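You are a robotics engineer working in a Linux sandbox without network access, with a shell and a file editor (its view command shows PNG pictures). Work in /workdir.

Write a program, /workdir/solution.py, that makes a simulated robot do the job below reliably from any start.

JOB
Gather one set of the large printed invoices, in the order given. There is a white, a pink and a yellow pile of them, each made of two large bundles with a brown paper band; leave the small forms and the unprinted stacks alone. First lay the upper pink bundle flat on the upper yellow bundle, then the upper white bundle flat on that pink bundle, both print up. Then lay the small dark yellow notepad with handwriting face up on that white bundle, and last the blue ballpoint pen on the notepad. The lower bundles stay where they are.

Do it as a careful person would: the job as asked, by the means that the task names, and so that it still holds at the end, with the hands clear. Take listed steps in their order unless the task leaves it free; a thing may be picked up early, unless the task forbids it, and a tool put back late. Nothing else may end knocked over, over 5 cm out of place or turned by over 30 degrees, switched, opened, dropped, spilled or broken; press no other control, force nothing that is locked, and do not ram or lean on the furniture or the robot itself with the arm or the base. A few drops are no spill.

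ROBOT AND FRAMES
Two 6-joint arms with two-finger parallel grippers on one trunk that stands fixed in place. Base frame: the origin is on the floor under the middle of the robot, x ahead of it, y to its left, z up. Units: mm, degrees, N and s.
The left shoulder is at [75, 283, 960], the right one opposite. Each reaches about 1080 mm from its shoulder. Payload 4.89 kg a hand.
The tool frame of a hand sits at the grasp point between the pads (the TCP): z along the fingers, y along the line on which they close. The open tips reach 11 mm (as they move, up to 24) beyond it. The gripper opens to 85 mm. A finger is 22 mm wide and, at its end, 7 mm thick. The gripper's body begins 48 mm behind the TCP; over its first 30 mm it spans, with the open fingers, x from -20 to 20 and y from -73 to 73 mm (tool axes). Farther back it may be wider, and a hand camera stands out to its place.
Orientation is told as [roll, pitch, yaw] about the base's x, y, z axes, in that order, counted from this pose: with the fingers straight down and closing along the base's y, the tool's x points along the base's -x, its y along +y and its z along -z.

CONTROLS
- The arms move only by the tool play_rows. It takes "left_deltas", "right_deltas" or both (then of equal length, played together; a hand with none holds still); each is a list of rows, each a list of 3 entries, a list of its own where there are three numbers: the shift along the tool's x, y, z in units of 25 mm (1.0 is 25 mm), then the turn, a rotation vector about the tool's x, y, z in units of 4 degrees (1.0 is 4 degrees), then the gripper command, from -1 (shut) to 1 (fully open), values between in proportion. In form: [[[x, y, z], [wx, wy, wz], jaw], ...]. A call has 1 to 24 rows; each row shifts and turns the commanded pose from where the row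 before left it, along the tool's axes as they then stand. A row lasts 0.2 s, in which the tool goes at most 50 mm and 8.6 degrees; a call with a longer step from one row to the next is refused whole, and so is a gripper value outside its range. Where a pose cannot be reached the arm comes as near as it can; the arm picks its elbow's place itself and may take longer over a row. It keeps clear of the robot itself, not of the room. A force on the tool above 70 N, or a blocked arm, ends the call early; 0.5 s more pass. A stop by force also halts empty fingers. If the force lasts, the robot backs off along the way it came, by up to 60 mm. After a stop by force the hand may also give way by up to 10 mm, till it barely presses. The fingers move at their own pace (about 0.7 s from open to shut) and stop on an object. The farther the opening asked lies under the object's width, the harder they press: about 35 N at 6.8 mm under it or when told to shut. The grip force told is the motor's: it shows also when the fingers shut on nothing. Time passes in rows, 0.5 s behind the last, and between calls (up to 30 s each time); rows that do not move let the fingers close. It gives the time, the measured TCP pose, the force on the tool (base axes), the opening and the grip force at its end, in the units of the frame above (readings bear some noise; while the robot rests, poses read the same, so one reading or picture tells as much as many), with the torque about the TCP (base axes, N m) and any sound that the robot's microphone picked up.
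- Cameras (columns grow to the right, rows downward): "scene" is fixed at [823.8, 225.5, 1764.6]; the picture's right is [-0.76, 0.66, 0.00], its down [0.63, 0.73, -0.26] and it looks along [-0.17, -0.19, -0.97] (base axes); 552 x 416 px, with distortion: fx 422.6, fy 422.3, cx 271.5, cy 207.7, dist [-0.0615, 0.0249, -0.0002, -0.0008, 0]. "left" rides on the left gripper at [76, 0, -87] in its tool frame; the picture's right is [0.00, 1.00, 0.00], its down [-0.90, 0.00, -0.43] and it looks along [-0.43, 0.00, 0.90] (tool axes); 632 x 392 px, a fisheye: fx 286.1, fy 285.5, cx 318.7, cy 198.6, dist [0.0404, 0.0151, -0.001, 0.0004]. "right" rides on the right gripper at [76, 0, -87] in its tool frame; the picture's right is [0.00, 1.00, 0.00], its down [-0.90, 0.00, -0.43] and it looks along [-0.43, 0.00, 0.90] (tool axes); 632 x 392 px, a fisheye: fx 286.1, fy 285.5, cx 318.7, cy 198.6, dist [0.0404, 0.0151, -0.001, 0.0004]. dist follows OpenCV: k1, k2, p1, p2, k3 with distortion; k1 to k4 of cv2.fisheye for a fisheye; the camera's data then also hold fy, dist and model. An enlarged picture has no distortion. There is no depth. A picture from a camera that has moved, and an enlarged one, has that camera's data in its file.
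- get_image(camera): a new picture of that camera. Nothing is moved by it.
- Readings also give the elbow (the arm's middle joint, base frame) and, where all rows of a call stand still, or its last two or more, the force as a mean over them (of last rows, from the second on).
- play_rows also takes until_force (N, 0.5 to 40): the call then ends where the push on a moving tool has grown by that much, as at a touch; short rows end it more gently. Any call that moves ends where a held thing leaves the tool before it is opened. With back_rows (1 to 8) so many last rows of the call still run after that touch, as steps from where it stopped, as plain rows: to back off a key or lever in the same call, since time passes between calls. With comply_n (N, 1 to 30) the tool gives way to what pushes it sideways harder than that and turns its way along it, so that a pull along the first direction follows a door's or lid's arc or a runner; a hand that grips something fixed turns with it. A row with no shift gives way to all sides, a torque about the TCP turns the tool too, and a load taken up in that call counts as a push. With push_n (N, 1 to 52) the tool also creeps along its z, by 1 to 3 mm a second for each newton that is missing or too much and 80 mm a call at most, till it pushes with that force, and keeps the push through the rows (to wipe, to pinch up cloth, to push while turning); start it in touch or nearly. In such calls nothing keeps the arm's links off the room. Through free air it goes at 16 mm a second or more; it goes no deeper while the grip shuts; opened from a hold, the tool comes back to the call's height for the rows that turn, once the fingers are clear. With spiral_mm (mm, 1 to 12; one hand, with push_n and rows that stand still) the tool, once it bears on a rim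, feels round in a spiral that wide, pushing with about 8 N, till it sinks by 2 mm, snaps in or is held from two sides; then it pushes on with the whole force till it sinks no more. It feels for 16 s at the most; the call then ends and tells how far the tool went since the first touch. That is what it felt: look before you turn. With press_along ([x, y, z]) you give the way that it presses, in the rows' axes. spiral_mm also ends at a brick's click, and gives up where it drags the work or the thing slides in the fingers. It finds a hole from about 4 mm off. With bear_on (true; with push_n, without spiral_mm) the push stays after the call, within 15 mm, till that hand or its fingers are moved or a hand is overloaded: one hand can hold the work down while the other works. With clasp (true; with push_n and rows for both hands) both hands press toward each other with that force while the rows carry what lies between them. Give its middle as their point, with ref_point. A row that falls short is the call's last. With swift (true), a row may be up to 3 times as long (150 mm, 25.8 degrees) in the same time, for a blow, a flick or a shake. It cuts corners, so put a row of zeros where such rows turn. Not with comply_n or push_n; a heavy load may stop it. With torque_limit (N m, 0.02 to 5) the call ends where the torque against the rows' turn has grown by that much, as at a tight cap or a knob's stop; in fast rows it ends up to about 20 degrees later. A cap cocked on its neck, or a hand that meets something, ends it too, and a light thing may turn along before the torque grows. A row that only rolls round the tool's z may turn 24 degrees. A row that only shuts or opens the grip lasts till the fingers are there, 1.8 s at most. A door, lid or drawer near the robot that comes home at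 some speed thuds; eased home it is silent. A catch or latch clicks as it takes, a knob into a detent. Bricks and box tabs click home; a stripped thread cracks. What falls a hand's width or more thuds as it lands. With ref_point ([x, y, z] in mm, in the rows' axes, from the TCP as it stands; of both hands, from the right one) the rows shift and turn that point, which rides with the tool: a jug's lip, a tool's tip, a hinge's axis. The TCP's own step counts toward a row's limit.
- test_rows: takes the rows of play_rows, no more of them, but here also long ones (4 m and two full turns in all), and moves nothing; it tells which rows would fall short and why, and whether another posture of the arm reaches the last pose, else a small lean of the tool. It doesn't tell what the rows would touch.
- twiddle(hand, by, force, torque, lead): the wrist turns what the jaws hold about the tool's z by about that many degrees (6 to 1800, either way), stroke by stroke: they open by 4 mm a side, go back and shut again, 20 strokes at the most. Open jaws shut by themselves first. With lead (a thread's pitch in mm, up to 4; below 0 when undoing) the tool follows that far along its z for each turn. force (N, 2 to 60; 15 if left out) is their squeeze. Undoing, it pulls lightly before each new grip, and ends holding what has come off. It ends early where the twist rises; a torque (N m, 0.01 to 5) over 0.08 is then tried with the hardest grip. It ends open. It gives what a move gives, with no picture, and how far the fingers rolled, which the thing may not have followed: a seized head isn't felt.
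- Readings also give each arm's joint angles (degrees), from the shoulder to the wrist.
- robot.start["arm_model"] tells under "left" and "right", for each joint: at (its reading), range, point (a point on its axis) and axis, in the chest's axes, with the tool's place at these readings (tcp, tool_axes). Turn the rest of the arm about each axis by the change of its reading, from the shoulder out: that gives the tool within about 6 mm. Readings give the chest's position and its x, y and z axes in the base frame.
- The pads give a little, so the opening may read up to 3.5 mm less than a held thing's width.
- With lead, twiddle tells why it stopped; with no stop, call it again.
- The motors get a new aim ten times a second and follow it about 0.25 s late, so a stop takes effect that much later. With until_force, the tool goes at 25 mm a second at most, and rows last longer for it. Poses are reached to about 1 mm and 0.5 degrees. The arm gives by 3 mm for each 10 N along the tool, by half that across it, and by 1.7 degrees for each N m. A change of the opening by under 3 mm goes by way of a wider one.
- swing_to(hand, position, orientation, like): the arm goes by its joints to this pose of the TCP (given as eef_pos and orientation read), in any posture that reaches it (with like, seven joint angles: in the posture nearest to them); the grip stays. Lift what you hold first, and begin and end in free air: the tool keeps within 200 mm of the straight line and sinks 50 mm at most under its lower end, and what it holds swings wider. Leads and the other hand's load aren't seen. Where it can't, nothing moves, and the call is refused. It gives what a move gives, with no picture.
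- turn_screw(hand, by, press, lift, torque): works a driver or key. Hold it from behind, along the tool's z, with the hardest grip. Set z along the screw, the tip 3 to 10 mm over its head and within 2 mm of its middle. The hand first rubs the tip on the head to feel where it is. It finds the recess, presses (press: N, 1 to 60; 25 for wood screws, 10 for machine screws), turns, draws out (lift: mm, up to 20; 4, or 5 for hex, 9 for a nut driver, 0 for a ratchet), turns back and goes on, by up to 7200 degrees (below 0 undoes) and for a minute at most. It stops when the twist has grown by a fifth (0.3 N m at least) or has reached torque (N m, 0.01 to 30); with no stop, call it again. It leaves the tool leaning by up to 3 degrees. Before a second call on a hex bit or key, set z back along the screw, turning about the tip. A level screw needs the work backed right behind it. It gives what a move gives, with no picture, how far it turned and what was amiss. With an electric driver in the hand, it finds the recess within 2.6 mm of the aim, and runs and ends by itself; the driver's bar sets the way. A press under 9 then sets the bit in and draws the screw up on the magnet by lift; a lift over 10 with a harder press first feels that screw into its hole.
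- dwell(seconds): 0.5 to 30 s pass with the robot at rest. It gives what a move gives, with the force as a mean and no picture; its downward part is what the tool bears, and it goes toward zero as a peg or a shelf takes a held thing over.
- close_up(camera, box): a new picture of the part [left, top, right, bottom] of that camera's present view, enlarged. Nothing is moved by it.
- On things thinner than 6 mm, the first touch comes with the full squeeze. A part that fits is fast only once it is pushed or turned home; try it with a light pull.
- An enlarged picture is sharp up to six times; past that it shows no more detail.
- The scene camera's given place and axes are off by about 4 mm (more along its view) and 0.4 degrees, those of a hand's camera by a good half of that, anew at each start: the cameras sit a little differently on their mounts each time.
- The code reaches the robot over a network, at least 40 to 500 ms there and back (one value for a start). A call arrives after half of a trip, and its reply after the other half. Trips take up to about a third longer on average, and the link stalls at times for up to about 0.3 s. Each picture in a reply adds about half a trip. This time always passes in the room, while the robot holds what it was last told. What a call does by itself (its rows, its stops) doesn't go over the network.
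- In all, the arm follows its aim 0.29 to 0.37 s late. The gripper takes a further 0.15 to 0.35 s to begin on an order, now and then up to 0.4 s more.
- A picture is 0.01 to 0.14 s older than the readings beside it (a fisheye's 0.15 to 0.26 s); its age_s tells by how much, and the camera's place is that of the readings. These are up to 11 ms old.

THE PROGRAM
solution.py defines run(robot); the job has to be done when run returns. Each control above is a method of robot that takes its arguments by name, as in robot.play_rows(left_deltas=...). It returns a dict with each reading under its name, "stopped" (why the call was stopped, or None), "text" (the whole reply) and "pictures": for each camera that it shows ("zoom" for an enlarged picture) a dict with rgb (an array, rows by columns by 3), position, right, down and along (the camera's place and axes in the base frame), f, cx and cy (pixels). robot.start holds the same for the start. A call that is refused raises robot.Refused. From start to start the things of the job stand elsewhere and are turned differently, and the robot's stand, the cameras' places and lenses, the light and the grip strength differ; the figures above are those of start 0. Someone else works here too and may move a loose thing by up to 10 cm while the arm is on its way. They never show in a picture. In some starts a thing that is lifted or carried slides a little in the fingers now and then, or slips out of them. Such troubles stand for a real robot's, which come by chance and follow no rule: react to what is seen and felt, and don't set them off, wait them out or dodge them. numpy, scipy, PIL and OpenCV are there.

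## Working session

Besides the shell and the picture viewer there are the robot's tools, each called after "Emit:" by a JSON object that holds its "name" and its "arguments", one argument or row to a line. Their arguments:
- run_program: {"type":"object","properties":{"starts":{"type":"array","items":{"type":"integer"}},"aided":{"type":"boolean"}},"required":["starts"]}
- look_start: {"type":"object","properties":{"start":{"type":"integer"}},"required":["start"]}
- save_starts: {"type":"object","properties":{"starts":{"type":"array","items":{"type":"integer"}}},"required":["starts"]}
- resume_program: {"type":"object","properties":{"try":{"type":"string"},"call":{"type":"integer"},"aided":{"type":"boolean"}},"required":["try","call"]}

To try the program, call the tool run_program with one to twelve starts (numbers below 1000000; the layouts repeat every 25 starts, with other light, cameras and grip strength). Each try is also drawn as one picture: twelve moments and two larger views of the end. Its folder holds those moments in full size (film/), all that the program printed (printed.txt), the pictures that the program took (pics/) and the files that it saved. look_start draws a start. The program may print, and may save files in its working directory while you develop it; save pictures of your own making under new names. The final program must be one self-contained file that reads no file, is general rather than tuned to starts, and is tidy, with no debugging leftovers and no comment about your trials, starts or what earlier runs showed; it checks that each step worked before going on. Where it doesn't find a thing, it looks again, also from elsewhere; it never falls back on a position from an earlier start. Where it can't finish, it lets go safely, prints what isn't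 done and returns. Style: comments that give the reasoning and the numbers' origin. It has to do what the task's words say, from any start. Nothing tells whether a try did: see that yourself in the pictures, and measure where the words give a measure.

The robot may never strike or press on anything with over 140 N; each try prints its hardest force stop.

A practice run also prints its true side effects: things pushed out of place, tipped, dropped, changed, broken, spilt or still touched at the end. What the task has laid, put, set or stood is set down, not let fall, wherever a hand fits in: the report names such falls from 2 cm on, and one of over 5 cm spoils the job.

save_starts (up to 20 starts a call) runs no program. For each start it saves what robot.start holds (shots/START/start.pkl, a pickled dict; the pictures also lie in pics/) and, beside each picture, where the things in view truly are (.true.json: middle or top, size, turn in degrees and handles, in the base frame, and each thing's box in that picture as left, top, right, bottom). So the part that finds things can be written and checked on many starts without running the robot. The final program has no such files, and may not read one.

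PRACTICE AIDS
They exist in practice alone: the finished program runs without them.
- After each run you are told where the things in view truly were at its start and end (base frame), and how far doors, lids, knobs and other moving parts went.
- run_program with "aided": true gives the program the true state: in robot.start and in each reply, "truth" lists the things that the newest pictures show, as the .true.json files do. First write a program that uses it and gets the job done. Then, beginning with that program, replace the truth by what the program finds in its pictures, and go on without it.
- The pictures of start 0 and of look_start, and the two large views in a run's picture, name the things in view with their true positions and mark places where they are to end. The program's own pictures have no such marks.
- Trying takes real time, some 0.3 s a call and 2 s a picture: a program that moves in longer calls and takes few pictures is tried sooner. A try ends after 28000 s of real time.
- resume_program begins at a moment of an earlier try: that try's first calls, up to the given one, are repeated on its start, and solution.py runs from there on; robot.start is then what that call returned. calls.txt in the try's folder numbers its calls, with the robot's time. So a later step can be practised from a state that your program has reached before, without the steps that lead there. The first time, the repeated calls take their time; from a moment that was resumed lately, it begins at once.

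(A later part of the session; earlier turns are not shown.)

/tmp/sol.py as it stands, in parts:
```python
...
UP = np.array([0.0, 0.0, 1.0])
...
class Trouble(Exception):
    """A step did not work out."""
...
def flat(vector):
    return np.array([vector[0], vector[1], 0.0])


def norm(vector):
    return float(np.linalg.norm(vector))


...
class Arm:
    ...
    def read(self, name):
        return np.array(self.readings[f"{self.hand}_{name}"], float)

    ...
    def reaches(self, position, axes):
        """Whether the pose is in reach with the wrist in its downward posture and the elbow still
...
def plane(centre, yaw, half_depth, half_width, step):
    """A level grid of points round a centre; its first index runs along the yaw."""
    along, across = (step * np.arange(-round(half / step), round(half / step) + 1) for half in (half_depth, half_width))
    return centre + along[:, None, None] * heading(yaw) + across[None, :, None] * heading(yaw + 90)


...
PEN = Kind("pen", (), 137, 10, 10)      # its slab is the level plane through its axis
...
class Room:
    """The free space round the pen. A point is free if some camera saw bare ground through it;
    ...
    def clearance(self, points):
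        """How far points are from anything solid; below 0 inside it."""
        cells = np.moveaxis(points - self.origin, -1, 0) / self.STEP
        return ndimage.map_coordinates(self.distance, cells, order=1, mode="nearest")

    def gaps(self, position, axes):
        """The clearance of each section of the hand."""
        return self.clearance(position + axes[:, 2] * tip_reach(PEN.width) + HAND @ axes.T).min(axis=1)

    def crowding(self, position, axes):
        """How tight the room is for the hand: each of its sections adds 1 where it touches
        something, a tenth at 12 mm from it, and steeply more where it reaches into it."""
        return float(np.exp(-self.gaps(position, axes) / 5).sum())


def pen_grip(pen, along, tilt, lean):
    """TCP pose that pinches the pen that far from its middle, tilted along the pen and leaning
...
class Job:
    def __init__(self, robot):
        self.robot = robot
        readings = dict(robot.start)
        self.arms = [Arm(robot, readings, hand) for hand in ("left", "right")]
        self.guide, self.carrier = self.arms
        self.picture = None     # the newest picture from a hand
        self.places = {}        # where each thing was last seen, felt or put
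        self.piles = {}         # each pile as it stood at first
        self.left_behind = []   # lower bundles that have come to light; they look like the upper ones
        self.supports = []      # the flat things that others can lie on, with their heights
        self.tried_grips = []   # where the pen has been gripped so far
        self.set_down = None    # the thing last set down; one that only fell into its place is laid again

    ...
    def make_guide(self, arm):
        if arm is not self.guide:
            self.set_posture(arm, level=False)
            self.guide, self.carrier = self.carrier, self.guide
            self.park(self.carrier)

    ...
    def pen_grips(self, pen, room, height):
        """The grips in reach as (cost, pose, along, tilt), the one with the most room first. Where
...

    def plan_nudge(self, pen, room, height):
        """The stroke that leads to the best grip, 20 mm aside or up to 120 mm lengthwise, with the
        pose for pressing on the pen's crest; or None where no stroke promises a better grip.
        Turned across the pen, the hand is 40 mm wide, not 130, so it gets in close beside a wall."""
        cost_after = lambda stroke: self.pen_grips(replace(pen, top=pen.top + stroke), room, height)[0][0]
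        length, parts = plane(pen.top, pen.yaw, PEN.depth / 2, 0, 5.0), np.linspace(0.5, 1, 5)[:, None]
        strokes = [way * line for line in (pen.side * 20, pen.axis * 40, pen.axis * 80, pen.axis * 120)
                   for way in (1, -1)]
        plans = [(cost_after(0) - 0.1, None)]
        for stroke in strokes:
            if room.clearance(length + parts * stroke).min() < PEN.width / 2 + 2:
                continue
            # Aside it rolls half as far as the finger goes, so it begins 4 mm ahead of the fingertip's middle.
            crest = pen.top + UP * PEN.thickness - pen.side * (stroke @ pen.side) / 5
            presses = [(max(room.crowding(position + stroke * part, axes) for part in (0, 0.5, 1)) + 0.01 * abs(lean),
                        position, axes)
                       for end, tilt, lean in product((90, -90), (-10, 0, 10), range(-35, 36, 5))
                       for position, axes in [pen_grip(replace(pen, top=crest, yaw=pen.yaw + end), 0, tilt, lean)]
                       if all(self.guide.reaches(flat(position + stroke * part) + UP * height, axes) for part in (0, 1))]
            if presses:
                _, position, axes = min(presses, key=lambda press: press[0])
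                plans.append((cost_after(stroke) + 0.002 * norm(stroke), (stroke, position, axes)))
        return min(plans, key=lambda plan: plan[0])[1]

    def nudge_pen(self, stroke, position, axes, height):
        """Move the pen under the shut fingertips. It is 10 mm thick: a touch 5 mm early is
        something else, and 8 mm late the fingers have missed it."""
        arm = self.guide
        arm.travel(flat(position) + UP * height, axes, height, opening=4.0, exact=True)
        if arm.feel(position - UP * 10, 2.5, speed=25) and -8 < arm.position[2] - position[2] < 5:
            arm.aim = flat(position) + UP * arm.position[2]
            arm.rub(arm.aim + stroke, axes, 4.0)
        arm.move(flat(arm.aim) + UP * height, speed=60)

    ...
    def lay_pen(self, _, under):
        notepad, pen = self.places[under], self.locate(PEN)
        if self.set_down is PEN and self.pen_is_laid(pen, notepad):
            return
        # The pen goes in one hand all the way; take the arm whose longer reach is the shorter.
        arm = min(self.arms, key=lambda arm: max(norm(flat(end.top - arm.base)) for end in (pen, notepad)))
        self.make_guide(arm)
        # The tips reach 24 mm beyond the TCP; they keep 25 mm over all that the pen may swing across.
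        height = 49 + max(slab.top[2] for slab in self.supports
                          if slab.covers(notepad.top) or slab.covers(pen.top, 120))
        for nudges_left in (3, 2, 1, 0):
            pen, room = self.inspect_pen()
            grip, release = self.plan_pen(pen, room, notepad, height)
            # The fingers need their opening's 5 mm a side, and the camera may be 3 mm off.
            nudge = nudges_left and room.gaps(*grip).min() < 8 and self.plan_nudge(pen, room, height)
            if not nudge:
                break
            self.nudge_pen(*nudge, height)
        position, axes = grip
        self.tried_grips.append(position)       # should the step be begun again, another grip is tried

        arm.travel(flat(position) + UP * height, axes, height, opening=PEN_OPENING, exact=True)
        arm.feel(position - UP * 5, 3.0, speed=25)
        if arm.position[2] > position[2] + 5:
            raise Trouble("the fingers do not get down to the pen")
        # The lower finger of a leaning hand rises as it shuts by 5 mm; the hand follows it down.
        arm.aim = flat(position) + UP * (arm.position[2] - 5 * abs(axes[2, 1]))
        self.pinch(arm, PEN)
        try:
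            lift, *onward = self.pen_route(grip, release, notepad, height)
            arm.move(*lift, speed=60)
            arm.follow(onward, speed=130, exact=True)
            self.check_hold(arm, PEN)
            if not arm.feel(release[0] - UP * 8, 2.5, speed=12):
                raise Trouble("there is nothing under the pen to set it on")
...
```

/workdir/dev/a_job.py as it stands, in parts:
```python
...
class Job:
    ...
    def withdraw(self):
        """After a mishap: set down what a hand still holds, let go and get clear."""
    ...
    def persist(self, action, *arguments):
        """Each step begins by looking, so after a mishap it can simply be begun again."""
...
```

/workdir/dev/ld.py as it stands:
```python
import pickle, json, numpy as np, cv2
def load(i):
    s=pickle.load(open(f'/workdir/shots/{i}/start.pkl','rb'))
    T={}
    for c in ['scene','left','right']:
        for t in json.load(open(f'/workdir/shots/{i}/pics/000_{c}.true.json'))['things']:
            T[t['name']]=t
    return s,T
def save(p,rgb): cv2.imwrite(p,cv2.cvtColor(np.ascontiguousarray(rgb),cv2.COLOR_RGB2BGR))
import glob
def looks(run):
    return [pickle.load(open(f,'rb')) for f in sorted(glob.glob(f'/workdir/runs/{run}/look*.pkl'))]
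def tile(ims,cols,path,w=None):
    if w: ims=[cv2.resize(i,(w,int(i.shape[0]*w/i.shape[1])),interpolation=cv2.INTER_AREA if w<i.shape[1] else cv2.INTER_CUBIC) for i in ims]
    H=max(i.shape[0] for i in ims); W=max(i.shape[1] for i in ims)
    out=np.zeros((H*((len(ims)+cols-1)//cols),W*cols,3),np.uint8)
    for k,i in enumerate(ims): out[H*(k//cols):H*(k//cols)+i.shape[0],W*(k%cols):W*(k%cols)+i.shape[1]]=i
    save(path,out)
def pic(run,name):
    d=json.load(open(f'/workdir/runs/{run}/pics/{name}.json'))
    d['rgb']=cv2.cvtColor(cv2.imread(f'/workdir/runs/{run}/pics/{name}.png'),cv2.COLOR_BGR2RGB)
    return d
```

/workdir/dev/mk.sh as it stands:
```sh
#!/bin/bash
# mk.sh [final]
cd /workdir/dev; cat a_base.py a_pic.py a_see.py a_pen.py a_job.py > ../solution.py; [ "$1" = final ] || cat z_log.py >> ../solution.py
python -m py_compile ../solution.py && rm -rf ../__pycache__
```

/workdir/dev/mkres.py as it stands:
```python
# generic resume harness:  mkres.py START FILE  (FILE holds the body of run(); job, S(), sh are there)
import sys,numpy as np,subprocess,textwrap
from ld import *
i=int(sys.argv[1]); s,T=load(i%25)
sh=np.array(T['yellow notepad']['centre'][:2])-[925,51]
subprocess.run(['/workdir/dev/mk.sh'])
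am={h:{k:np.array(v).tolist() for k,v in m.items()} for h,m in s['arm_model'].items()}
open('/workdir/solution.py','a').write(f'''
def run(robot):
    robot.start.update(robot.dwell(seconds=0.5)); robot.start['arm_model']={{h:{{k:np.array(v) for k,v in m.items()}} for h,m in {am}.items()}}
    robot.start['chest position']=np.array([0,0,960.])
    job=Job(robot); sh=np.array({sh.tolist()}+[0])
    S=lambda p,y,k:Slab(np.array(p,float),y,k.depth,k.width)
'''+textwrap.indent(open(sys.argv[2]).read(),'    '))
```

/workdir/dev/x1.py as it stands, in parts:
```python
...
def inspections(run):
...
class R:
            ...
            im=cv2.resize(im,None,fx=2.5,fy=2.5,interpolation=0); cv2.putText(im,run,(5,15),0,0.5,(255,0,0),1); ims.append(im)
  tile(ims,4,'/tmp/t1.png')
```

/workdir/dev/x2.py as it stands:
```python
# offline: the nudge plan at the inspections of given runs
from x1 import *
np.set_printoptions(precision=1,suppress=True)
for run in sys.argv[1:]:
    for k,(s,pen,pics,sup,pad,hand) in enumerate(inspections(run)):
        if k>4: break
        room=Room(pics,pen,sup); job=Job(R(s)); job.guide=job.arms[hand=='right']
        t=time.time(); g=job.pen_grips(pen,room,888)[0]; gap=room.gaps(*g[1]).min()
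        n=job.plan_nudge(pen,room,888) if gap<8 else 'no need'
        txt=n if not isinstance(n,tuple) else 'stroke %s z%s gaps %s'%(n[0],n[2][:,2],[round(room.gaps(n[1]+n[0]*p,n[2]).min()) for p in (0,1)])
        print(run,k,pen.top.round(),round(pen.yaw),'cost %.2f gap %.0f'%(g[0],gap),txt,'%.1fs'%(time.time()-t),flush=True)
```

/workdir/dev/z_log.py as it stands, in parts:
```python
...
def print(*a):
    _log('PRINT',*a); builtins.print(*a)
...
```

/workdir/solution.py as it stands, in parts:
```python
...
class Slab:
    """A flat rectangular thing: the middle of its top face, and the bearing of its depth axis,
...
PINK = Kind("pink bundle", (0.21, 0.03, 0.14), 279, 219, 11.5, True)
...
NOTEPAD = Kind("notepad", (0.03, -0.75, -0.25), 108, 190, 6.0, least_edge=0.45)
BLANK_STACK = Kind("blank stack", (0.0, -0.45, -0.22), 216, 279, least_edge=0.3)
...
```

```bash
cd /workdir; cat dev/a_see.py
```

```text
# ---------------------------------------------------------------- finding flat things

@dataclass(frozen=True)
class Kind:
    """What a flat thing is like. The tint is (red, least blue, most blue), as tints() gives them."""
    name: str
    tint: tuple
    depth: float
    width: float
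    thickness: float = 0.0
    banded: bool = False
    least_edge: float = 0.35    # edge strength (see fit_edges) under which a fit is some other thing


# Letter-size paper is 216 x 279; band and ragged edges make a bundle 3 mm wider. The band is
# 30 mm wide and its middle lies 19 mm off the bundle's. Glare pales the glossy notepad a lot.
PINK = Kind("pink bundle", (0.21, 0.03, 0.14), 279, 219, 11.5, True)
WHITE = Kind("white bundle", (-0.01, -0.03, 0.08), 279, 219, 11.5, True)
YELLOW = Kind("yellow bundle", (0.01, -0.55, -0.33), 279, 219, 11.5, True)
NOTEPAD = Kind("notepad", (0.03, -0.75, -0.25), 108, 190, 6.0, least_edge=0.45)
BLANK_STACK = Kind("blank stack", (0.0, -0.45, -0.22), 216, 279, least_edge=0.3)
BAND_TINT, BAND_WIDTH, BAND_OFFSET = (0.15, -0.42, -0.28), 30.0, 19.0


def likeness(colours, tint):
    """1 for bright paper of that tint, falling to 0 well before the next kind of paper."""
    red, blue, light = colours
    miss = ((red - tint[0]) / 0.08) ** 4 + ((blue - np.clip(blue, tint[1], tint[2])) / 0.12) ** 2
    return np.exp(-np.minimum(miss, 20)) * np.clip(3 * light + 3.0, 0, 1)


def box_mean(image, step, depth, width, along=0.0, across=0.0):
    """At each grid point, the mean over a box whose middle lies that far off it."""
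    size = np.maximum(1, np.round([width / step, depth / step])).astype(int)
    shift = -np.array([across, along]) / step - 0.5 * (1 - size % 2)
    mean = cv2.blur(image.astype(np.float32), tuple(size))
    return np.maximum(cv2.warpAffine(mean, np.c_[np.eye(2), shift], image.shape[1::-1]), 0)


def match_bundle(colours, seen, kind, step):
    """How well a brown band with paper of the kind's tint on both sides fits at each point."""
    band, paper = likeness(colours, BAND_TINT) * seen, likeness(colours, kind.tint) * seen
    parts = [box_mean(band, step, BAND_WIDTH - 10, kind.width / 2, 0, side * kind.width / 4) for side in (-1, 1)]
    parts += [box_mean(paper, step, 70, kind.width / 2, end * 58, side * kind.width / 4)
              for end in (-1, 1) for side in (-1, 1)]
    return np.prod(parts, axis=0) ** (1 / 3)


def match_plain(colours, seen, kind, step):
    """How well a yellow rectangle that is yellower than all round it fits at each point."""
    paper = likeness(colours, kind.tint) * seen
    yellow = paper * np.clip(-colours[1], 0, 0.7)
    parts = []
    for way in (-1, 1):
        ends = [box_mean(yellow, step, 12, kind.width - 24, way * (kind.depth / 2 + off)) for off in (-14, 14)]
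        sides = [box_mean(yellow, step, kind.depth - 24, 12, 0, way * (kind.width / 2 + off)) for off in (-14, 14)]
        parts += [np.clip((inner - outer) / 0.2 + 0.2, 0.01, 1) for inner, outer in (ends, sides)]
    return np.prod(parts, axis=0) ** (1 / 3) * box_mean(paper, step, kind.depth, kind.width)


def candidates(picture, kind, centre, radius, step=4.0):
    """Rough poses of things of the kind within the radius of a point at about their height,
    each with how well it matches, the best first. A plain rectangle matches only at its right
    size, which in a near view depends on its height."""
    found = []
    rises = (0, -35, 35) if picture.on_hand and not kind.banded else (0,)
    for yaw, rise in product(range(-90, 90, 6), rises):
        points = plane(centre + UP * rise, yaw, radius + 160, radius + 160, step)
        rgb, seen = picture.sample(points)
        score = (match_bundle if kind.banded else match_plain)(tints(rgb), seen, kind, step)
        peaks = (score == cv2.dilate(score, np.ones((15, 15)))) & (score > 0.5)
        found += [(value, Slab(point, yaw, kind.depth, kind.width))
                  for value, point in zip(score[peaks], points[peaks]) if norm(point - centre) < radius]
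    kept = []
    for value, slab in sorted(found, key=lambda pair: -pair[0]):
        if all(norm(flat(picture.at_height(slab.top, other.top[2]) - other.top)) > 70 for _, other in kept):
            kept.append((value, slab))
    return kept[:4]


def edge_profiles(picture, kind, slab, step):
    """Along the slab's depth and then along its width: how much of an edge runs across it at each
    place, with the thing's own colour behind that edge, and with it before that edge. Each 12 mm
    of edge counts 1 at most, so a faint edge along a whole side outweighs a strong one along a
    part of it."""
    rgb, seen = picture.sample(plane(slab.top, slab.yaw, slab.depth / 2 + 48, slab.width / 2 + 48, step))
    colours = tints(rgb)
    own = np.maximum(likeness(colours, kind.tint), kind.banded * likeness(colours, BAND_TINT))
    # Print and shade change the brightness only, so it counts less than the tints.
    layers = np.dstack([3 * colours[0], 2 * colours[1], 0.7 * colours[2], (0.25 + 0.75 * own) * seen])
    profiles, inset, trim = [], round(5 / step), round(58 / step)
    for image in (layers, layers.transpose(1, 0, 2)):
        smooth = cv2.blur(np.ascontiguousarray(image[:, trim:-trim], np.float32), (round(12 / step), 1))
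        slope = ndimage.gaussian_filter1d(smooth[..., :3], 1.5 / step, axis=0, order=1) / step
        change = np.linalg.norm(slope, axis=-1)
        profiles.append([(change / (change + 0.06) * np.roll(smooth[..., 3], way * inset, axis=0)).mean(axis=1)
                         for way in (-1, 1)])
    return profiles


def fit_edges(picture, kind, guess, height, doubt, step=1.5):
    """Shift, turn and scale the outline onto the picture's edges. The scale gives the height, within
    the doubt of the expected one; to stray by 60 mm costs as much as a weak edge, lest the outline
    take an edge of what lies under the thing. Returns the edges' mean strength, and the slab."""
    guess = replace(guess, top=picture.at_height(guess.top, height))
    rises = np.arange(-doubt, doubt + 1.0)
    scales = (picture.position[2] - height) / (picture.position[2] - height - rises)
    shifts = np.arange(-36, 36.1, 0.5)

    def pair(profiles, size, middle=0.0):
        """Strength of two edges that far apart, by height and by shift."""
        places = [(shifts + scales[:, None] * (middle + way * size / 2)) / step for way in (-1, 1)]
        grid = np.arange(len(profiles[0])) - (len(profiles[0]) - 1) / 2
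        return sum(np.interp(place, grid, profile) for place, profile in zip(places, profiles))

    def fit_at(yaw):
        slab = replace(guess, yaw=yaw)
        ends, sides = edge_profiles(picture, kind, slab, step)
        along, across = pair(ends, kind.depth), pair(sides, kind.width)
        if kind.banded:
            along += np.maximum(pair(ends, BAND_WIDTH, BAND_OFFSET), pair(ends, BAND_WIDTH, -BAND_OFFSET))
        totals = (along.max(axis=1) + across.max(axis=1)) / (6 if kind.banded else 4) - 0.1 * (rises / 60) ** 2
        best = totals.argmax()
        top = slab.top + slab.axis * shifts[along[best].argmax()] + slab.side * shifts[across[best].argmax()]
        return totals[best], replace(slab, top=picture.at_height(top, height + rises[best]))

    best = (0.0, guess)
    for reach, stride in ((6 if kind.banded else 15, 1.5), (0.9, 0.3)):
        best = max((fit_at(best[1].yaw + off) for off in np.arange(-reach, reach + 0.1, stride)),
                   key=lambda pair: pair[0])
    return best[0], replace(best[1], yaw=wrap(best[1].yaw, 180))


def shows_handwriting(picture, slab):
    """Whether this is dark yellow paper with ink at one end only. The small yellow forms have the
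    notepad's size but print all over; the blank stack is paler and brighter. What is not yellowish
    at all, like a pen that lies on it, is left out."""
    rgb, _ = picture.sample(plane(slab.top, slab.yaw, slab.depth / 2 - 8, slab.width / 2 - 8, 1.0))
    _, blue, light = tints(rgb)
    ink = cv2.morphologyEx(ndimage.gaussian_filter(light, 1.2), cv2.MORPH_BLACKHAT, np.ones((13, 13)))
    ink *= ~ndimage.binary_dilation(ndimage.gaussian_filter(blue, 1.2) > -0.1, iterations=8)
    first, middle, last = (third.mean() for third in np.array_split(ink, 3, axis=1))
    is_dark = np.percentile(blue, 25) + np.median(light) < -0.42     # the quartile passes over glare
    return is_dark and max(first, last) > 2 * max(middle, min(first, last))


def likely_slabs(picture, kind, centre, radius, doubt=60):
    """All that may be of the kind within the radius of a point, the most convincing first, each
    with the strength of its edges."""
    fits = [(match, *fit_edges(picture, kind, rough, centre[2], doubt))
            for match, rough in candidates(picture, kind, centre, radius)]
    return [(strength, slab) for _, strength, slab in sorted(fits, key=lambda fit: -fit[0] * fit[1])]


def find_slabs(picture, kind, centre, radius, doubt=60):
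    """Those of them that surely are."""
    return [slab for strength, slab in likely_slabs(picture, kind, centre, radius, doubt)
            if strength > kind.least_edge and (kind is not NOTEPAD or shows_handwriting(picture, slab))]


def has_moved(before, after, slab, step=2.0):
    """Whether the slab's print, band and edges in one picture match a later picture clearly better
    at some shift of up to 110 mm than within the cameras' error of 8 mm."""
    def pattern(picture, margin):
        rgb, seen = picture.sample(plane(slab.top, slab.yaw, slab.depth / 2 + margin, slab.width / 2 + margin, step))
        layers = np.dstack(tints(rgb)) * np.float32([3, 2, 1])
        detail = cv2.GaussianBlur(layers, (0, 0), 2 / step) - cv2.GaussianBlur(layers, (0, 0), 5 / step)
        valid = np.dstack([ndimage.binary_erosion(seen, iterations=round(10 / step), border_value=1)] * 3)
        return np.tanh(detail / 0.03) * valid, valid.astype(np.float32)

    (old, old_valid), (new, new_valid) = pattern(before, 8), pattern(after, 118)
    products, old_power, new_power = (cv2.matchTemplate(*pair, cv2.TM_CCORR)
                                      for pair in ((new, old), (new_valid, old ** 2), (new ** 2, old_valid)))
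    match = products / np.sqrt(np.maximum(old_power * new_power, 0) + 1e4)      # small overlaps count less
    near = np.hypot(*(np.indices(match.shape) - 110 / step)) * step <= 8
    return match[~near].max() > match[near].max() + 0.04
```

```bash
cd /workdir/dev; cat > x3.py <<'E'
from x1 import *
np.set_printoptions(precision=0,suppress=True,linewidth=200)
run=sys.argv[1]; K=int(sys.argv[2])
s,pen,pics,sup,pad,hand=list(inspections(run))[K]
room=Room(pics,pen,sup); job=Job(R(s)); job.guide=job.arms[hand=='right']
length, parts = plane(pen.top, pen.yaw, PEN.depth / 2, 0, 5.0), np.linspace(0.5, 1, 5)[:, None]
for name,line in (('side',pen.side*20),('a40',pen.axis*40),('a80',pen.axis*80),('a120',pen.axis*120)):
    for way in (1,-1):
        st=line*way
        try: c=job.pen_grips(replace(pen,top=pen.top+st),room,888)[0][0]
        except Trouble: c=-1
        print(name,st,'clear %.1f cost %.2f'%(room.clearance(length+parts*st).min(),c))
h=(room.distance<0).sum(axis=2)*3; im=cv2.applyColorMap(np.uint8(np.clip(h*3,0,255))[::-1,::-1],cv2.COLORMAP_VIRIDIS)[...,::-1].copy()
im=cv2.resize(im,None,fx=4,fy=4,interpolation=0)
ims=[cv2.resize(im,(392,392))]+[np.asarray(p.data['rgb']) for p in pics[:2]]
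from PIL import Image
Image.fromarray(np.hstack(ims)).save('/tmp/t1.png')
E
python x3.py 023_start7 2
```

```text
side [20.  4.  0.] clear -11.2 cost 1244.24
side [-20.  -4.  -0.] clear -7.0 cost 10.78
a40 [  7. -39.   0.] clear -4.6 cost 57.92
a40 [-7. 39. -0.] clear -0.3 cost 21.60
a80 [ 14. -79.   0.] clear -11.8 cost 57.94
a80 [-14.  79.  -0.] clear -6.9 cost 24.92
a120 [  21. -118.    0.] clear -19.0 cost 77.81
a120 [-21. 118.  -0.] clear -7.0 cost 32.60
```

View /tmp/t1.png

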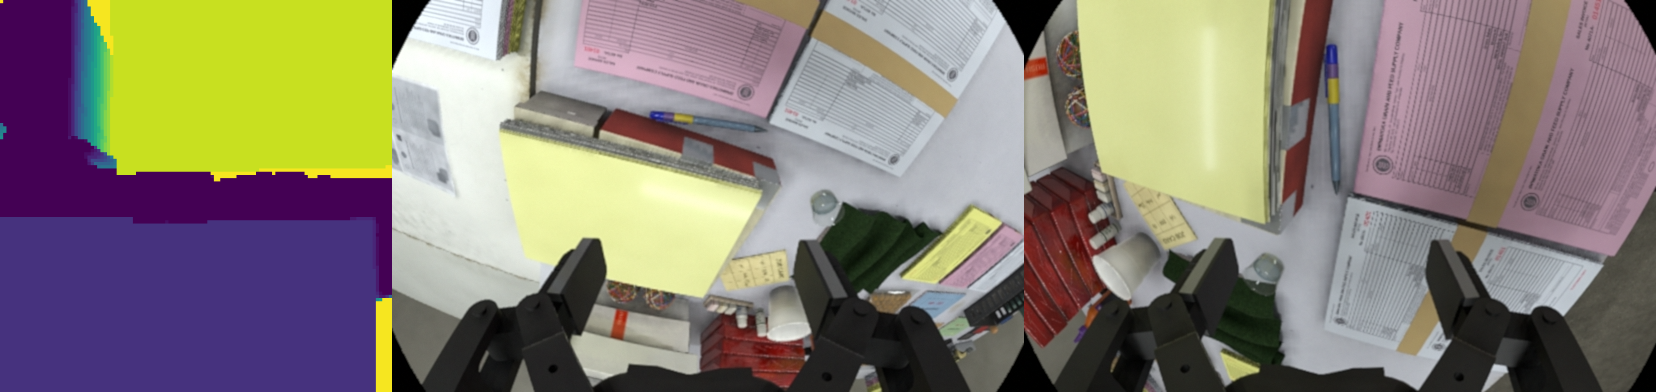

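```bash
cd /workdir; python - <<'E'
import re
p='dev/a_job.py'; s=open(p).read()
old=s[s.index("    def plan_nudge(self"):s.index("    def nudge_pen(self")]
new='''    def plan_nudge(self, pen, room, height):
        """The stroke that leads to the best grip, up to 20 mm aside and 120 mm lengthwise, with the
        pose for pressing on the pen's crest; or None where no stroke promises a better grip."""
        cost_after = lambda stroke: self.pen_grips(replace(pen, top=pen.top + stroke), room, height)[0][0]
        length, parts = plane(pen.top, pen.yaw, PEN.depth / 2, 0, 5.0), np.linspace(0.5, 1, 5)[:, None]
        needed = min(PEN.width / 2 + 2, room.clearance(length).min() - 2)
        plans = [(cost_after(0) - 0.1, None)]
        for along, aside in product(range(-120, 121, 40), (-20, 0, 20)):
            stroke = pen.axis * along + pen.side * aside
            press = (room.clearance(length + parts * stroke).min() > needed
                     and self.pen_press(pen, stroke, room, height))
            if press:
                plans.append((cost_after(stroke) + 0.002 * norm(stroke), (stroke, *press)))
        return min(plans, key=lambda plan: plan[0])[1]

    def pen_press(self, pen, stroke, room, height):
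        """The pose with the most room for pressing on the pen through a stroke, or None. Turned
        across the pen, the hand is 40 mm wide, not 130, so it gets in close beside a wall."""
        # Aside, the pen rolls half as far as the finger goes, so it begins ahead of the fingertip's middle.
        crest = pen.top + UP * PEN.thickness - pen.side * (stroke @ pen.side) / 5
        presses = []
        for end, tilt, lean in product((90, -90), (-10, 0, 10), range(-35, 36, 5)):
            position, axes = pen_grip(replace(pen, top=crest, yaw=pen.yaw + end), 0, tilt, lean)
            if all(self.guide.reaches(flat(position + stroke * part) + UP * height, axes) for part in (0, 1)):
                cost = max(room.crowding(position + stroke * part, axes) for part in (0, 0.5, 1)) + 0.01 * abs(lean)
                presses.append((cost, (position, axes)))
        return min(presses, key=lambda press: press[0])[1] if presses else None

'''
s=s.replace(old,new); open(p,'w').write(s)
E
cd dev; ./mk.sh final; cp ../solution.py /tmp/sol.py; time python x2.py 023_start7 017_start52 017_start57 017_start59 017_start54 017_start55 2>&1 | tail -30; grep -n -E 'inspect_pen|INJECT|PRINT' ../runs/023_start7/log.txt | cut -c1-160 | head -20
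```

```text
023_start7 0 [976. 132. 766.] 0 cost 1.66 gap 2 stroke [ 0. 20.  0.] z[ 0.3 -0.2 -1. ] gaps [7, 19] 2.2s
023_start7 1 [977. 143. 766.] 0 cost 0.72 gap 8 no need 0.3s
023_start7 2 [914.  17. 766.] -80 cost 21.67 gap -11 None 0.9s
023_start7 3 [914.  17. 766.] -80 cost 21.57 gap -11 None 0.8s
023_start7 4 [914.  17. 766.] -80 cost 21.57 gap -11 None 0.6s
017_start52 0 [879. 137. 766.] -179 cost 1.54 gap 4 stroke [-0.3 20.   0. ] z[-0.1 -0.2 -1. ] gaps [7, 14] 2.6s
017_start52 1 [879. 148. 766.] -180 cost 1.60 gap 5 stroke [39.9 20.2 -0. ] z[ 0.1  0.  -1. ] gaps [9, 12] 3.4s
017_start52 2 [879. 162. 766.] -181 cost 0.32 gap 16 no need 0.3s
017_start57 0 [974. 132. 766.] 0 cost 0.97 gap 9 no need 0.3s
017_start57 1 [974. 143. 766.] 0 cost 0.70 gap 7 stroke [ 0. 20.  0.] z[ 0.3 -0.2 -1. ] gaps [17, 10] 1.9s
017_start57 2 [975. 143. 766.] 0 cost 0.48 gap 14 no need 0.3s
017_start59 0 [926. 182. 766.] -2 cost 1.55 gap 4 stroke [ 0.7 20.   0. ] z[ 0.2 -0.2 -1. ] gaps [6, 17] 2.3s
017_start59 1 [928. 193. 766.] -2 cost 0.57 gap 12 no need 0.3s
017_start59 2 [928. 207. 766.] 0 cost 0.38 gap 13 no need 0.3s
017_start59 3 [916. 208. 766.] -2 cost 0.28 gap 17 no need 0.3s
017_start59 4 [914. 206. 766.] -3 cost 0.30 gap 15 no need 0.3s
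017_start54 0 [935. 151. 766.] 172 cost 0.44 gap 13 no need 0.4s
017_start55 0 [942. 214. 766.] 177 cost 0.61 gap 11 no need 0.4s
017_start55 1 [943. 232. 766.] 177 cost 0.69 gap 5 None 1.5s
017_start55 2 [945. 250. 766.] 177 cost 0.58 gap 9 no need 0.2s
017_start55 3 [945. 249. 766.] 177 cost 0.62 gap 9 no need 0.3s
017_start55 4 [947. 253. 766.] -182 cost 0.89 gap 5 stroke [ -0.7 -20.    0. ] z[ 0.2  0.2 -1. ] gaps [6, 20] 1.2s
1:0 PRINT PLAN 2 {'pen': [0.2, 0.55, 0.4]}
127:380 inspect_pen () -> (S([976.2 132.1 765.8] 0.0), ) 
136:418 inspect_pen () -> (S([977.2 142.8 765.8] 0.0), ) 
142:443 PRINT INJECTED drop of pen at 0.20 [887.2  63.1 889. ]
150:486 inspect_pen () -> (S([913.8  16.9 765.8] -79.7), ) 
155:495 PRINT the fingers do not get down to the pen
161:524 inspect_pen () -> (S([913.8  16.9 765.8] -80.0), ) 
166:533 PRINT the fingers do not get down to the pen
172:562 inspect_pen () -> (S([913.8  16.9 765.8] -80.0), ) 
177:572 PRINT the fingers do not get down to the pen
183:600 inspect_pen () -> (S([913.5  16.7 765.8] -80.0), ) 
188:610 PRINT the fingers do not get down to the pen
194:638 inspect_pen () -> (S([913.8  16.9 765.8] -80.0), ) 
199:648 PRINT the fingers do not get down to the pen
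205:676 inspect_pen () -> (S([913.8  16.9 765.8] -80.0), ) 
210:686 PRINT the fingers do not get down to the pen
216:715 inspect_pen () -> (S([913.8  16.9 765.8] -80.0), ) 
221:725 PRINT the fingers do not get down to the pen
223:735 PRINT Stopped: no success in 8 attempts. Not done: pen on notepad
real	0m40.611s
user	0m38.931s
sys	0m1.509s
```

```bash
cd /workdir/dev; cat > x3.py <<'E'
from x1 import *
np.set_printoptions(precision=0,suppress=True,linewidth=200)
run=sys.argv[1]; K=int(sys.argv[2])
s,pen,pics,sup,pad,hand=list(inspections(run))[K]
room=Room(pics,pen,sup); job=Job(R(s)); job.guide=job.arms[hand=='right']
length, parts = plane(pen.top, pen.yaw, PEN.depth / 2, 0, 5.0), np.linspace(0.5, 1, 5)[:, None]
print('now',room.clearance(length).ravel())
for along,aside in product(range(-160,161,40),(-20,-10,0,10,20)):
        st=pen.axis*along+pen.side*aside
        try: c=job.pen_grips(replace(pen,top=pen.top+st),room,888)[0][0]
        except Trouble: c=-1
        pr=job.pen_press(pen,st,room,888)
        print(along,aside,st,'clear %.1f cost %.2f'%(room.clearance(length+parts*st).min(),c), pr and [round(room.gaps(pr[0]+st*p,pr[1]).min()) for p in (0,.5,1)])
E
python x3.py 023_start7 2
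```

```text
now [ 8.  9. 10. 13. 16. 19. 20. 20. 20. 20. 22. 24. 24. 24. 23. 19. 16. 13. 11. 11. 12. 12. 11. 13. 12. 11. 12. 12.  9.]
-160 -20 [-48. 154.  -0.] clear -7.0 cost 12.11 None
-160 -10 [-38. 156.  -0.] clear -7.0 cost 15.98 None
-160 0 [-29. 157.   0.] clear -7.0 cost -1.00 None
-160 10 [-19. 159.   0.] clear -7.0 cost -1.00 None
-160 20 [ -9. 161.   0.] clear -3.4 cost -1.00 None
-120 -20 [-41. 114.  -0.] clear -7.0 cost 11.94 [-11, -4, -5]
-120 -10 [-31. 116.  -0.] clear -7.0 cost 13.61 None
-120 0 [-21. 118.   0.] clear -7.0 cost 32.60 None
-120 10 [-12. 120.   0.] clear -6.0 cost -1.00 None
-120 20 [ -2. 122.   0.] clear 6.7 cost -1.00 None
-80 -20 [-34.  75.  -0.] clear -7.0 cost 11.82 [-6, 5, -4]
-80 -10 [-24.  77.  -0.] clear -7.0 cost 10.03 [-4, 3, -4]
-80 0 [-14.  79.   0.] clear -6.9 cost 24.92 [-10, -9, -9]
-80 10 [-4. 80.  0.] clear 4.0 cost 177.13 None
-80 20 [ 5. 82.  0.] clear -1.9 cost -1.00 None
-40 -20 [-27.  36.  -0.] clear -7.0 cost 11.86 [-6, 7, -4]
-40 -10 [-17.  38.  -0.] clear -7.0 cost 9.91 [-4, 3, 4]
-40 0 [-7. 39.  0.] clear -0.3 cost 21.60 [-2, -2, -3]
-40 10 [ 3. 41.  0.] clear 0.3 cost 174.62 [-9, -9, -9]
-40 20 [13. 43.  0.] clear -10.0 cost -1.00 None
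0 -20 [-20.  -4.   0.] clear -7.0 cost 10.78 [-6, 4, -2]
0 -10 [-10.  -2.   0.] clear -4.4 cost 10.03 [-4, 3, 8]
0 0 [0. 0. 0.] clear 8.5 cost 21.67 [-3, -3, -3]
0 10 [10.  2.  0.] clear -0.3 cost 174.64 [-3, -5, -10]
0 20 [20.  4.  0.] clear -11.2 cost 1244.24 [-9, -11, -19]
40 -20 [-13. -43.   0.] clear 0.9 cost 7.97 [-6, -1, 4]
40 -10 [ -3. -41.   0.] clear 7.9 cost 12.72 [-4, -5, -5]
40 0 [  7. -39.   0.] clear -4.6 cost 57.92 [-3, -4, -9]
40 10 [ 17. -38.   0.] clear -11.4 cost 193.68 [1, -7, -16]
40 20 [ 27. -36.   0.] clear -19.2 cost 1244.16 [-5, -14, -27]
80 -20 [ -5. -82.   0.] clear 6.1 cost 7.85 [-6, -8, -5]
80 -10 [  4. -80.   0.] clear -1.0 cost 14.27 [-4, -8, -12]
80 0 [ 14. -79.   0.] clear -11.8 cost 57.94 [-3, -9, -20]
80 10 [ 24. -77.   0.] clear -21.7 cost 193.86 [1, -12, -26]
80 20 [ 34. -75.   0.] clear -31.5 cost 1265.11 [3, -17, -31]
120 -20 [   2. -122.    0.] clear 3.7 cost 7.97 [-6, -12, -13]
120 -10 [  12. -120.    0.] clear -9.1 cost 23.15 [-4, -11, -20]
120 0 [  21. -118.    0.] clear -19.0 cost 77.81 [-3, -14, -27]
120 10 [  31. -116.    0.] clear -28.8 cost 353.72 [1, -17, -30]
120 20 [  41. -114.    0.] clear -38.7 cost 2593.96 [4, -20, -38]
160 -20 [   9. -161.    0.] clear -6.4 cost 22.92 [-6, -15, -20]
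160 -10 [  19. -159.    0.] clear -16.3 cost 63.87 [-4, -17, -26]
160 0 [  29. -157.    0.] clear -26.1 cost 276.10 [-3, -20, -29]
160 10 [  38. -156.    0.] clear -36.0 cost 2101.09 [1, -22, -37]
160 20 [  48. -154.    0.] clear -45.8 cost 13294.59 [4, -25, -45]
```

```bash
cd /workdir/dev; sed -i "s/job.guide=job.arms\[hand=='right'\]/job.guide=job.arms[(sys.argv[3] if len(sys.argv)>3 else hand)=='right']/" x3.py; python x3.py 023_start7 2 left | awk '$1<=0'
```

```text
-160 -20 [-48. 154.  -0.] clear -7.0 cost 11.16 [-2, -4, -4]
-160 -10 [-38. 156.  -0.] clear -7.0 cost 7.61 [-2, -4, -4]
-160 0 [-29. 157.   0.] clear -7.0 cost 5.88 [1, -3, -3]
-160 10 [-19. 159.   0.] clear -7.0 cost 4.21 [4, -3, -3]
-160 20 [ -9. 161.   0.] clear -3.4 cost 1.62 [4, -2, -2]
-120 -20 [-41. 114.  -0.] clear -7.0 cost 9.15 [-2, -4, -4]
-120 -10 [-31. 116.  -0.] clear -7.0 cost 6.12 [-2, -4, -4]
-120 0 [-21. 118.   0.] clear -7.0 cost 4.78 [1, -3, -3]
-120 10 [-12. 120.   0.] clear -6.0 cost 3.13 [4, -3, -3]
-120 20 [ -2. 122.   0.] clear 6.7 cost 0.78 [4, 2, 1]
-80 -20 [-34.  75.  -0.] clear -7.0 cost 6.64 [-2, -2, -4]
-80 -10 [-24.  77.  -0.] clear -7.0 cost 5.59 [-2, 3, -4]
-80 0 [-14.  79.   0.] clear -6.9 cost 3.29 [1, 6, -3]
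-80 10 [-4. 80.  0.] clear 4.0 cost 2.09 [2, 7, -1]
-80 20 [ 5. 82.  0.] clear -1.9 cost 0.76 [10, 9, 7]
-40 -20 [-27.  36.  -0.] clear -7.0 cost 6.62 [-2, 4, -4]
-40 -10 [-17.  38.  -0.] clear -7.0 cost 4.62 [6, 7, -4]
-40 0 [-7. 39.  0.] clear -0.3 cost 3.22 [8, 10, 6]
-40 10 [ 3. 41.  0.] clear 0.3 cost 2.11 [9, 12, 10]
-40 20 [13. 43.  0.] clear -10.0 cost 1.32 [10, 9, 3]
0 -20 [-20.  -4.   0.] clear -7.0 cost 10.35 [-2, 6, -4]
0 -10 [-10.  -2.   0.] clear -4.4 cost 4.50 [9, 10, 6]
0 0 [0. 0. 0.] clear 8.5 cost 3.50 [10, 10, 10]
0 10 [10.  2.  0.] clear -0.3 cost 8.94 [10, 8, 4]
0 20 [20.  4.  0.] clear -11.2 cost 22.42 [10, 6, -7]
```

```bash
cd /workdir; python - <<'E'
p='dev/a_job.py'; s=open(p).read()
def rep(a,b):
    global s
    assert s.count(a)==1,a
    s=s.replace(a,b)
rep('''        needed = min(PEN.width / 2 + 2, room.clearance(length).min() - 2)
''','')
rep('''            press = (room.clearance(length + parts * stroke).min() > needed
                     and self.pen_press(pen, stroke, room, height))
''','''            press = (room.clearance(length + parts * stroke).min() >= PEN.width / 2
                     and self.pen_press(pen, stroke, room, height))
''')
rep('''                cost = max(room.crowding(position + stroke * part, axes) for part in (0, 0.5, 1)) + 0.01 * abs(lean)
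                presses.append((cost, (position, axes)))
        return min(presses, key=lambda press: press[0])[1] if presses else None
''','''                gap = min(room.gaps(position + stroke * part, axes).min() for part in (0, 0.25, 0.5, 0.75, 1))
                presses += [(0.1 * (abs(lean) + abs(tilt)) - min(gap, 12), (position, axes))] * int(gap > 0)
        return min(presses, key=lambda press: press[0])[1] if presses else None
''')
rep('''        # The pen goes in one hand all the way; take the arm whose longer reach is the shorter.
        arm = min(self.arms, key=lambda arm: max(norm(flat(end.top - arm.base)) for end in (pen, notepad)))
        self.make_guide(arm)
''','''        # The pen goes in one hand all the way. Take the arm whose longer reach is the shorter,
        # unless that one has just failed to get down to the pen.
        arm = min((arm for arm in self.arms if arm is not self.kept_off),
                  key=lambda arm: max(norm(flat(end.top - arm.base)) for end in (pen, notepad)))
        self.kept_off = arm
        self.make_guide(arm)
''')
rep('''            raise Trouble("the fingers do not get down to the pen")
''','''            raise Trouble("the fingers do not get down to the pen")
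        self.kept_off = None
''')
rep('''        self.set_down = None    # the thing''','''        self.kept_off = None    # the arm that last tried for the pen and did not get down to it
        self.set_down = None    # the thing''')
open(p,'w').write(s)
E
cd dev; ./mk.sh final; cp ../solution.py /tmp/sol.py; python x2.py 017_start52 017_start57 017_start59 2>&1 | tail -30;  python x3.py 023_start7 2 left | grep -v None; awk '$2>435 && $2<500' ../runs/023_start7/calls.txt | cut -c1-100
```

```text
017_start52 0 [879. 137. 766.] -179 cost 1.54 gap 4 stroke [-0.3 20.   0. ] z[-0.1 -0.2 -1. ] gaps [7, 14] 2.3s
017_start52 1 [879. 148. 766.] -180 cost 1.60 gap 5 stroke [39.9 20.2 -0. ] z[ 0.1  0.  -1. ] gaps [9, 12] 4.0s
017_start52 2 [879. 162. 766.] -181 cost 0.32 gap 16 no need 0.3s
017_start57 0 [974. 132. 766.] 0 cost 0.97 gap 9 no need 0.3s
017_start57 1 [974. 143. 766.] 0 cost 0.70 gap 7 stroke [ 0. 20.  0.] z[ 0.4 -0.2 -0.9] gaps [17, 11] 1.9s
017_start57 2 [975. 143. 766.] 0 cost 0.48 gap 14 no need 0.3s
017_start59 0 [926. 182. 766.] -2 cost 1.55 gap 4 stroke [ 0.7 20.   0. ] z[ 0.2 -0.2 -1. ] gaps [6, 17] 2.3s
017_start59 1 [928. 193. 766.] -2 cost 0.57 gap 12 no need 0.3s
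017_start59 2 [928. 207. 766.] 0 cost 0.38 gap 13 no need 0.3s
017_start59 3 [916. 208. 766.] -2 cost 0.28 gap 17 no need 0.3s
017_start59 4 [914. 206. 766.] -3 cost 0.30 gap 15 no need 0.3s
now [ 8.  9. 10. 13. 16. 19. 20. 20. 20. 20. 22. 24. 24. 24. 23. 19. 16. 13. 11. 11. 12. 12. 11. 13. 12. 11. 12. 12.  9.]
-120 20 [ -2. 122.   0.] clear 6.7 cost 0.78 [4, 2, 1]
-80 20 [ 5. 82.  0.] clear -1.9 cost 0.76 [5, 8, 5]
-40 0 [-7. 39.  0.] clear -0.3 cost 3.22 [7, 10, 6]
-40 10 [ 3. 41.  0.] clear 0.3 cost 2.11 [10, 11, 10]
-40 20 [13. 43.  0.] clear -10.0 cost 1.32 [10, 9, 3]
0 -10 [-10.  -2.   0.] clear -4.4 cost 4.50 [6, 8, 6]
0 0 [0. 0. 0.] clear 8.5 cost 3.50 [10, 10, 10]
0 10 [10.  2.  0.] clear -0.3 cost 8.94 [7, 6, 3]
40 -20 [-13. -43.   0.] clear 0.9 cost 8.15 [6, 6, 1]
80 -20 [ -5. -82.   0.] clear 6.1 cost 8.03 [7, 6, 9]
171 436.3 s play_rows
172 438.8 s play_rows
173 440.9 s play_rows
174 443.2 s play_rows
175 446.0 s play_rows
176 448.1 s play_rows
177 451.6 s play_rows
178 453.3 s play_rows
179 455.0 s play_rows
180 458.6 s play_rows
181 458.9 s get_image
182 461.1 s play_rows
183 461.5 s get_image
184 463.7 s play_rows
185 468.6 s play_rows
186 473.5 s play_rows
187 473.8 s get_image
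188 478.0 s play_rows
189 478.4 s get_image
190 484.4 s play_rows
191 485.5 s play_rows
192 485.8 s get_image
193 487.1 s test_rows
194 489.5 s play_rows
195 490.8 s play_rows
196 495.0 s play_rows
197 496.7 s play_rows
198 498.4 s play_rows
```

```bash
cd /workdir; python - <<'E'
p='dev/a_job.py'; s=open(p).read()
a='''                presses += [(0.1 * (abs(lean) + abs(tilt)) - min(gap, 12), (position, axes))] * int(gap > 0)
'''
b='''                if gap > 0:
                    presses.append((0.1 * (abs(lean) + abs(tilt)) - min(gap, 12), (position, axes)))
'''
assert a in s; open(p,'w').write(s.replace(a,b))
E
grep -E 'slide_out|slide_home|support_of' runs/023_start7/log.txt | cut -c1-200 | tail -9; grep 'spot (, notepad' runs/023_start7/log.txt | tail -1
cat > /tmp/body.py <<'E'
job.guide,job.carrier=job.arms
job.left_behind=[S(np.array([697,14,772])+sh,1,PINK),S(np.array([700,240,772.5])+sh,0,PINK)]
job.places[NOTEPAD]=S(np.array([690,-260,811.6])+sh,-4.5,NOTEPAD)
job.supports=job.left_behind+[S(np.array([688,-261,783])+sh,-5,PINK),S(np.array([688,-261,806])+sh,-5,PINK),S(np.array([1000,1,839])+sh,1.5,BLANK_STACK),job.places[NOTEPAD]]
job.places[PEN]=Slab(np.array([900,40,766.]),0,137,10)
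job.persist(job.lay_pen,PEN,NOTEPAD)
job.withdraw()
E
cd dev; python mkres.py 7 /tmp/body.py; tail -15 ../solution.py | cut -c1-150
```

```text
133 slide_home (pink bundle, S([ 671.3 -311.4  794. ] -5.4), S([ 734.9 -317.9  784. ] -5.7)) -> None 
138 support_of (white bundle, S([753.9 184.2 782. ] 0.0)) -> (S([753.4 184.2 782. ] 0.0), ) 
158 support_of (white bundle, S([675.9 182.5 784.2] 0.6)) -> (S([753.4 184.2 782. ] 0.0), ) 
158 slide_out (white bundle, S([753.9 184.2 782. ] 0.0)) -> (S([675.9 182.5 784.2] 0.6), 77.5, ) 
229 slide_home (white bundle, S([ 668.9 -314.7  805.5] -5.4), S([ 735.4 -318.1  794.5] -5.4)) -> None 
243 support_of (notepad, S([971.4  -4.9 847. ] -0.3)) -> (S([1047.9  -55.   841. ] 0.9), ) 
261 support_of (notepad, S([954.4  -6.9 845.1] 0.9)) -> (S([1049.9  -54.9  839.1] 0.9), ) 
261 slide_out (notepad, S([971.4  -4.9 847. ] -0.3)) -> (S([954.4  -6.9 845.1] 0.9), 40.7, ) 
336 slide_home (notepad, S([ 614.5 -308.7  811.3] -5.1), S([ 737.3 -318.7  806.2] -4.8)) -> None 
336 spot (, notepad, [ 737.3 -318.7  811.7], 190) -> S([ 738.9 -318.8  811.7] -3.3) 
def has_moved(*a):
    r=_hm(*a); _log('has_moved',r); return r

def run(robot):
    robot.start.update(robot.dwell(seconds=0.5)); robot.start['arm_model']={h:{k:np.array(v) for k,v in m.items()} for h,m in {'left': {'at': [1.45, 5
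    robot.start['chest position']=np.array([0,0,960.])
    job=Job(robot); sh=np.array([50.0, -50.0]+[0])
    S=lambda p,y,k:Slab(np.array(p,float),y,k.depth,k.width)
    job.guide,job.carrier=job.arms
    job.left_behind=[S(np.array([697,14,772])+sh,1,PINK),S(np.array([700,240,772.5])+sh,0,PINK)]
    job.places[NOTEPAD]=S(np.array([690,-260,811.6])+sh,-4.5,NOTEPAD)
    job.supports=job.left_behind+[S(np.array([688,-261,783])+sh,-5,PINK),S(np.array([688,-261,806])+sh,-5,PINK),S(np.array([1000,1,839])+sh,1.5,BLANK_
    job.places[PEN]=Slab(np.array([900,40,766.]),0,137,10)
    job.persist(job.lay_pen,PEN,NOTEPAD)
    job.withdraw()
```

Emit:
{"name": "resume_program", "arguments": {
  "try": "023_start7",
  "call": 179,
  "aided": true
}}

```text
start 7: the program ran to its end; ended at 919 s after 175 calls; force stops 0; side effects: none; picture: runs/024_start7/film.png
truly, at the start (base frame, mm): banded pink invoice bundle 01257 middle [746.0, -37.0, 777.0], turned -89.0 degrees; banded yellow invoice bundle 01257 middle [738.0, -313.0, 777.0], turned -96.0 degrees; banded white invoice bundle 01257 middle [752.0, 191.0, 778.0], turned -90.0 degrees; yellow notepad middle [975.0, 1.0, 842.0], turned -90.0 degrees; blue ballpoint pen middle [975.0, 134.0, 766.0], turned -180.0 degrees; banded yellow invoice bundle 01401 middle [739.0, -312.0, 766.0], turned -96.0 degrees; banded white invoice bundle 01401 middle [750.0, 190.0, 766.0], turned -90.0 degrees; banded pink invoice bundle 01401 middle [747.0, -36.0, 766.0], turned -89.0 degrees; gathered invoice stack middle [755.0, -568.0, 784.0], turned -96.0 degrees; face-down pink sheet 01248 middle [762.0, -574.0, 793.0], its own corners [[613.0, -668.0, 793.0], [633.0, -453.0, 793.0], [911.0, -480.0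, 793.0], [890.0, -695.0, 793.0]], 100% lying open; gathered invoice stack middle [748.0, -562.0, 768.0], turned -97.0 degrees
truly, at the end (base frame, mm): banded pink invoice bundle 01257 middle [739.0, -313.0, 788.0], turned -95.0 degrees; banded yellow invoice bundle 01257 middle [739.0, -313.0, 777.0], turned -95.0 degrees; banded white invoice bundle 01257 middle [740.0, -313.0, 800.0], turned -95.0 degrees; yellow notepad middle [734.0, -313.0, 809.0], turned -92.0 degrees; blue ballpoint pen middle [734.0, -305.0, 817.0], turned 87.0 degrees; blank white slip stack middle [722.0, -759.0, 776.0], turned -98.0 degrees; banded white invoice bundle 01401 middle [750.0, 190.0, 766.0], turned -90.0 degrees; black rag middle [660.0, -878.0, 772.0], its own corners [[590.0, -925.0, 763.0], [731.0, -921.0, 764.0], [722.0, -830.0, 761.0], [587.0, -839.0, 757.0]], 66% lying open; face-down pink sheet 01249 middle [753.0, -603.0, 794.0], its own corners [[593.0, -677.0, 794.0], [641.0, -467.0, 794.0], [913.0, -529.0, 794.0], [864.0, -740.0, 792.0]], 100% lying open; face-down white sheet 01250 middle [770.0, -668.0, 794.0], its own corners [[608.0, -739.0, 793.0], [661.0, -530.0, 794.0], [931.0, -597.0, 793.0], [879.0, -807.0, 789.0]], 100% lying open; face-down yellow sheet 01250 middle [770.0, -669.0, 794.0], its own corners [[609.0, -740.0, 793.0], [661.0, -531.0, 795.0], [932.0, -598.0, 794.0], [880.0, -808.0, 790.0]], 100% lying open; topmost face-down pink sheet 01250 middle [771.0, -670.0, 794.0], its own corners [[609.0, -741.0, 793.0], [662.0, -532.0, 795.0], [932.0, -599.0, 794.0], [880.0, -809.0, 790.0]], 100% lying open; face-down white sheet 01249 middle [768.0, -630.0, 793.0], its own corners [[613.0, -715.0, 793.0], [647.0, -502.0, 793.0], [923.0, -545.0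, 793.0], [889.0, -759.0, 791.0]], 100% lying open; face-down yellow sheet 01249 middle [766.0, -597.0, 794.0], its own corners [[606.0, -671.0, 794.0], [654.0, -461.0, 793.0], [926.0, -523.0, 793.0], [877.0, -734.0, 792.0]], 100% lying open; face-down pink sheet 01248 middle [762.0, -574.0, 793.0], its own corners [[613.0, -668.0, 793.0], [633.0, -453.0, 793.0], [911.0, -480.0, 793.0], [890.0, -695.0, 793.0]], 100% lying open; gathered invoice stack middle [755.0, -568.0, 784.0], turned -96.0 degrees
the fingers do not get down to the pen
the fingers do not get down to the pen
the fingers do not get down to the pen
the pen is not in the hand
the fingers do not get down to the pen
```

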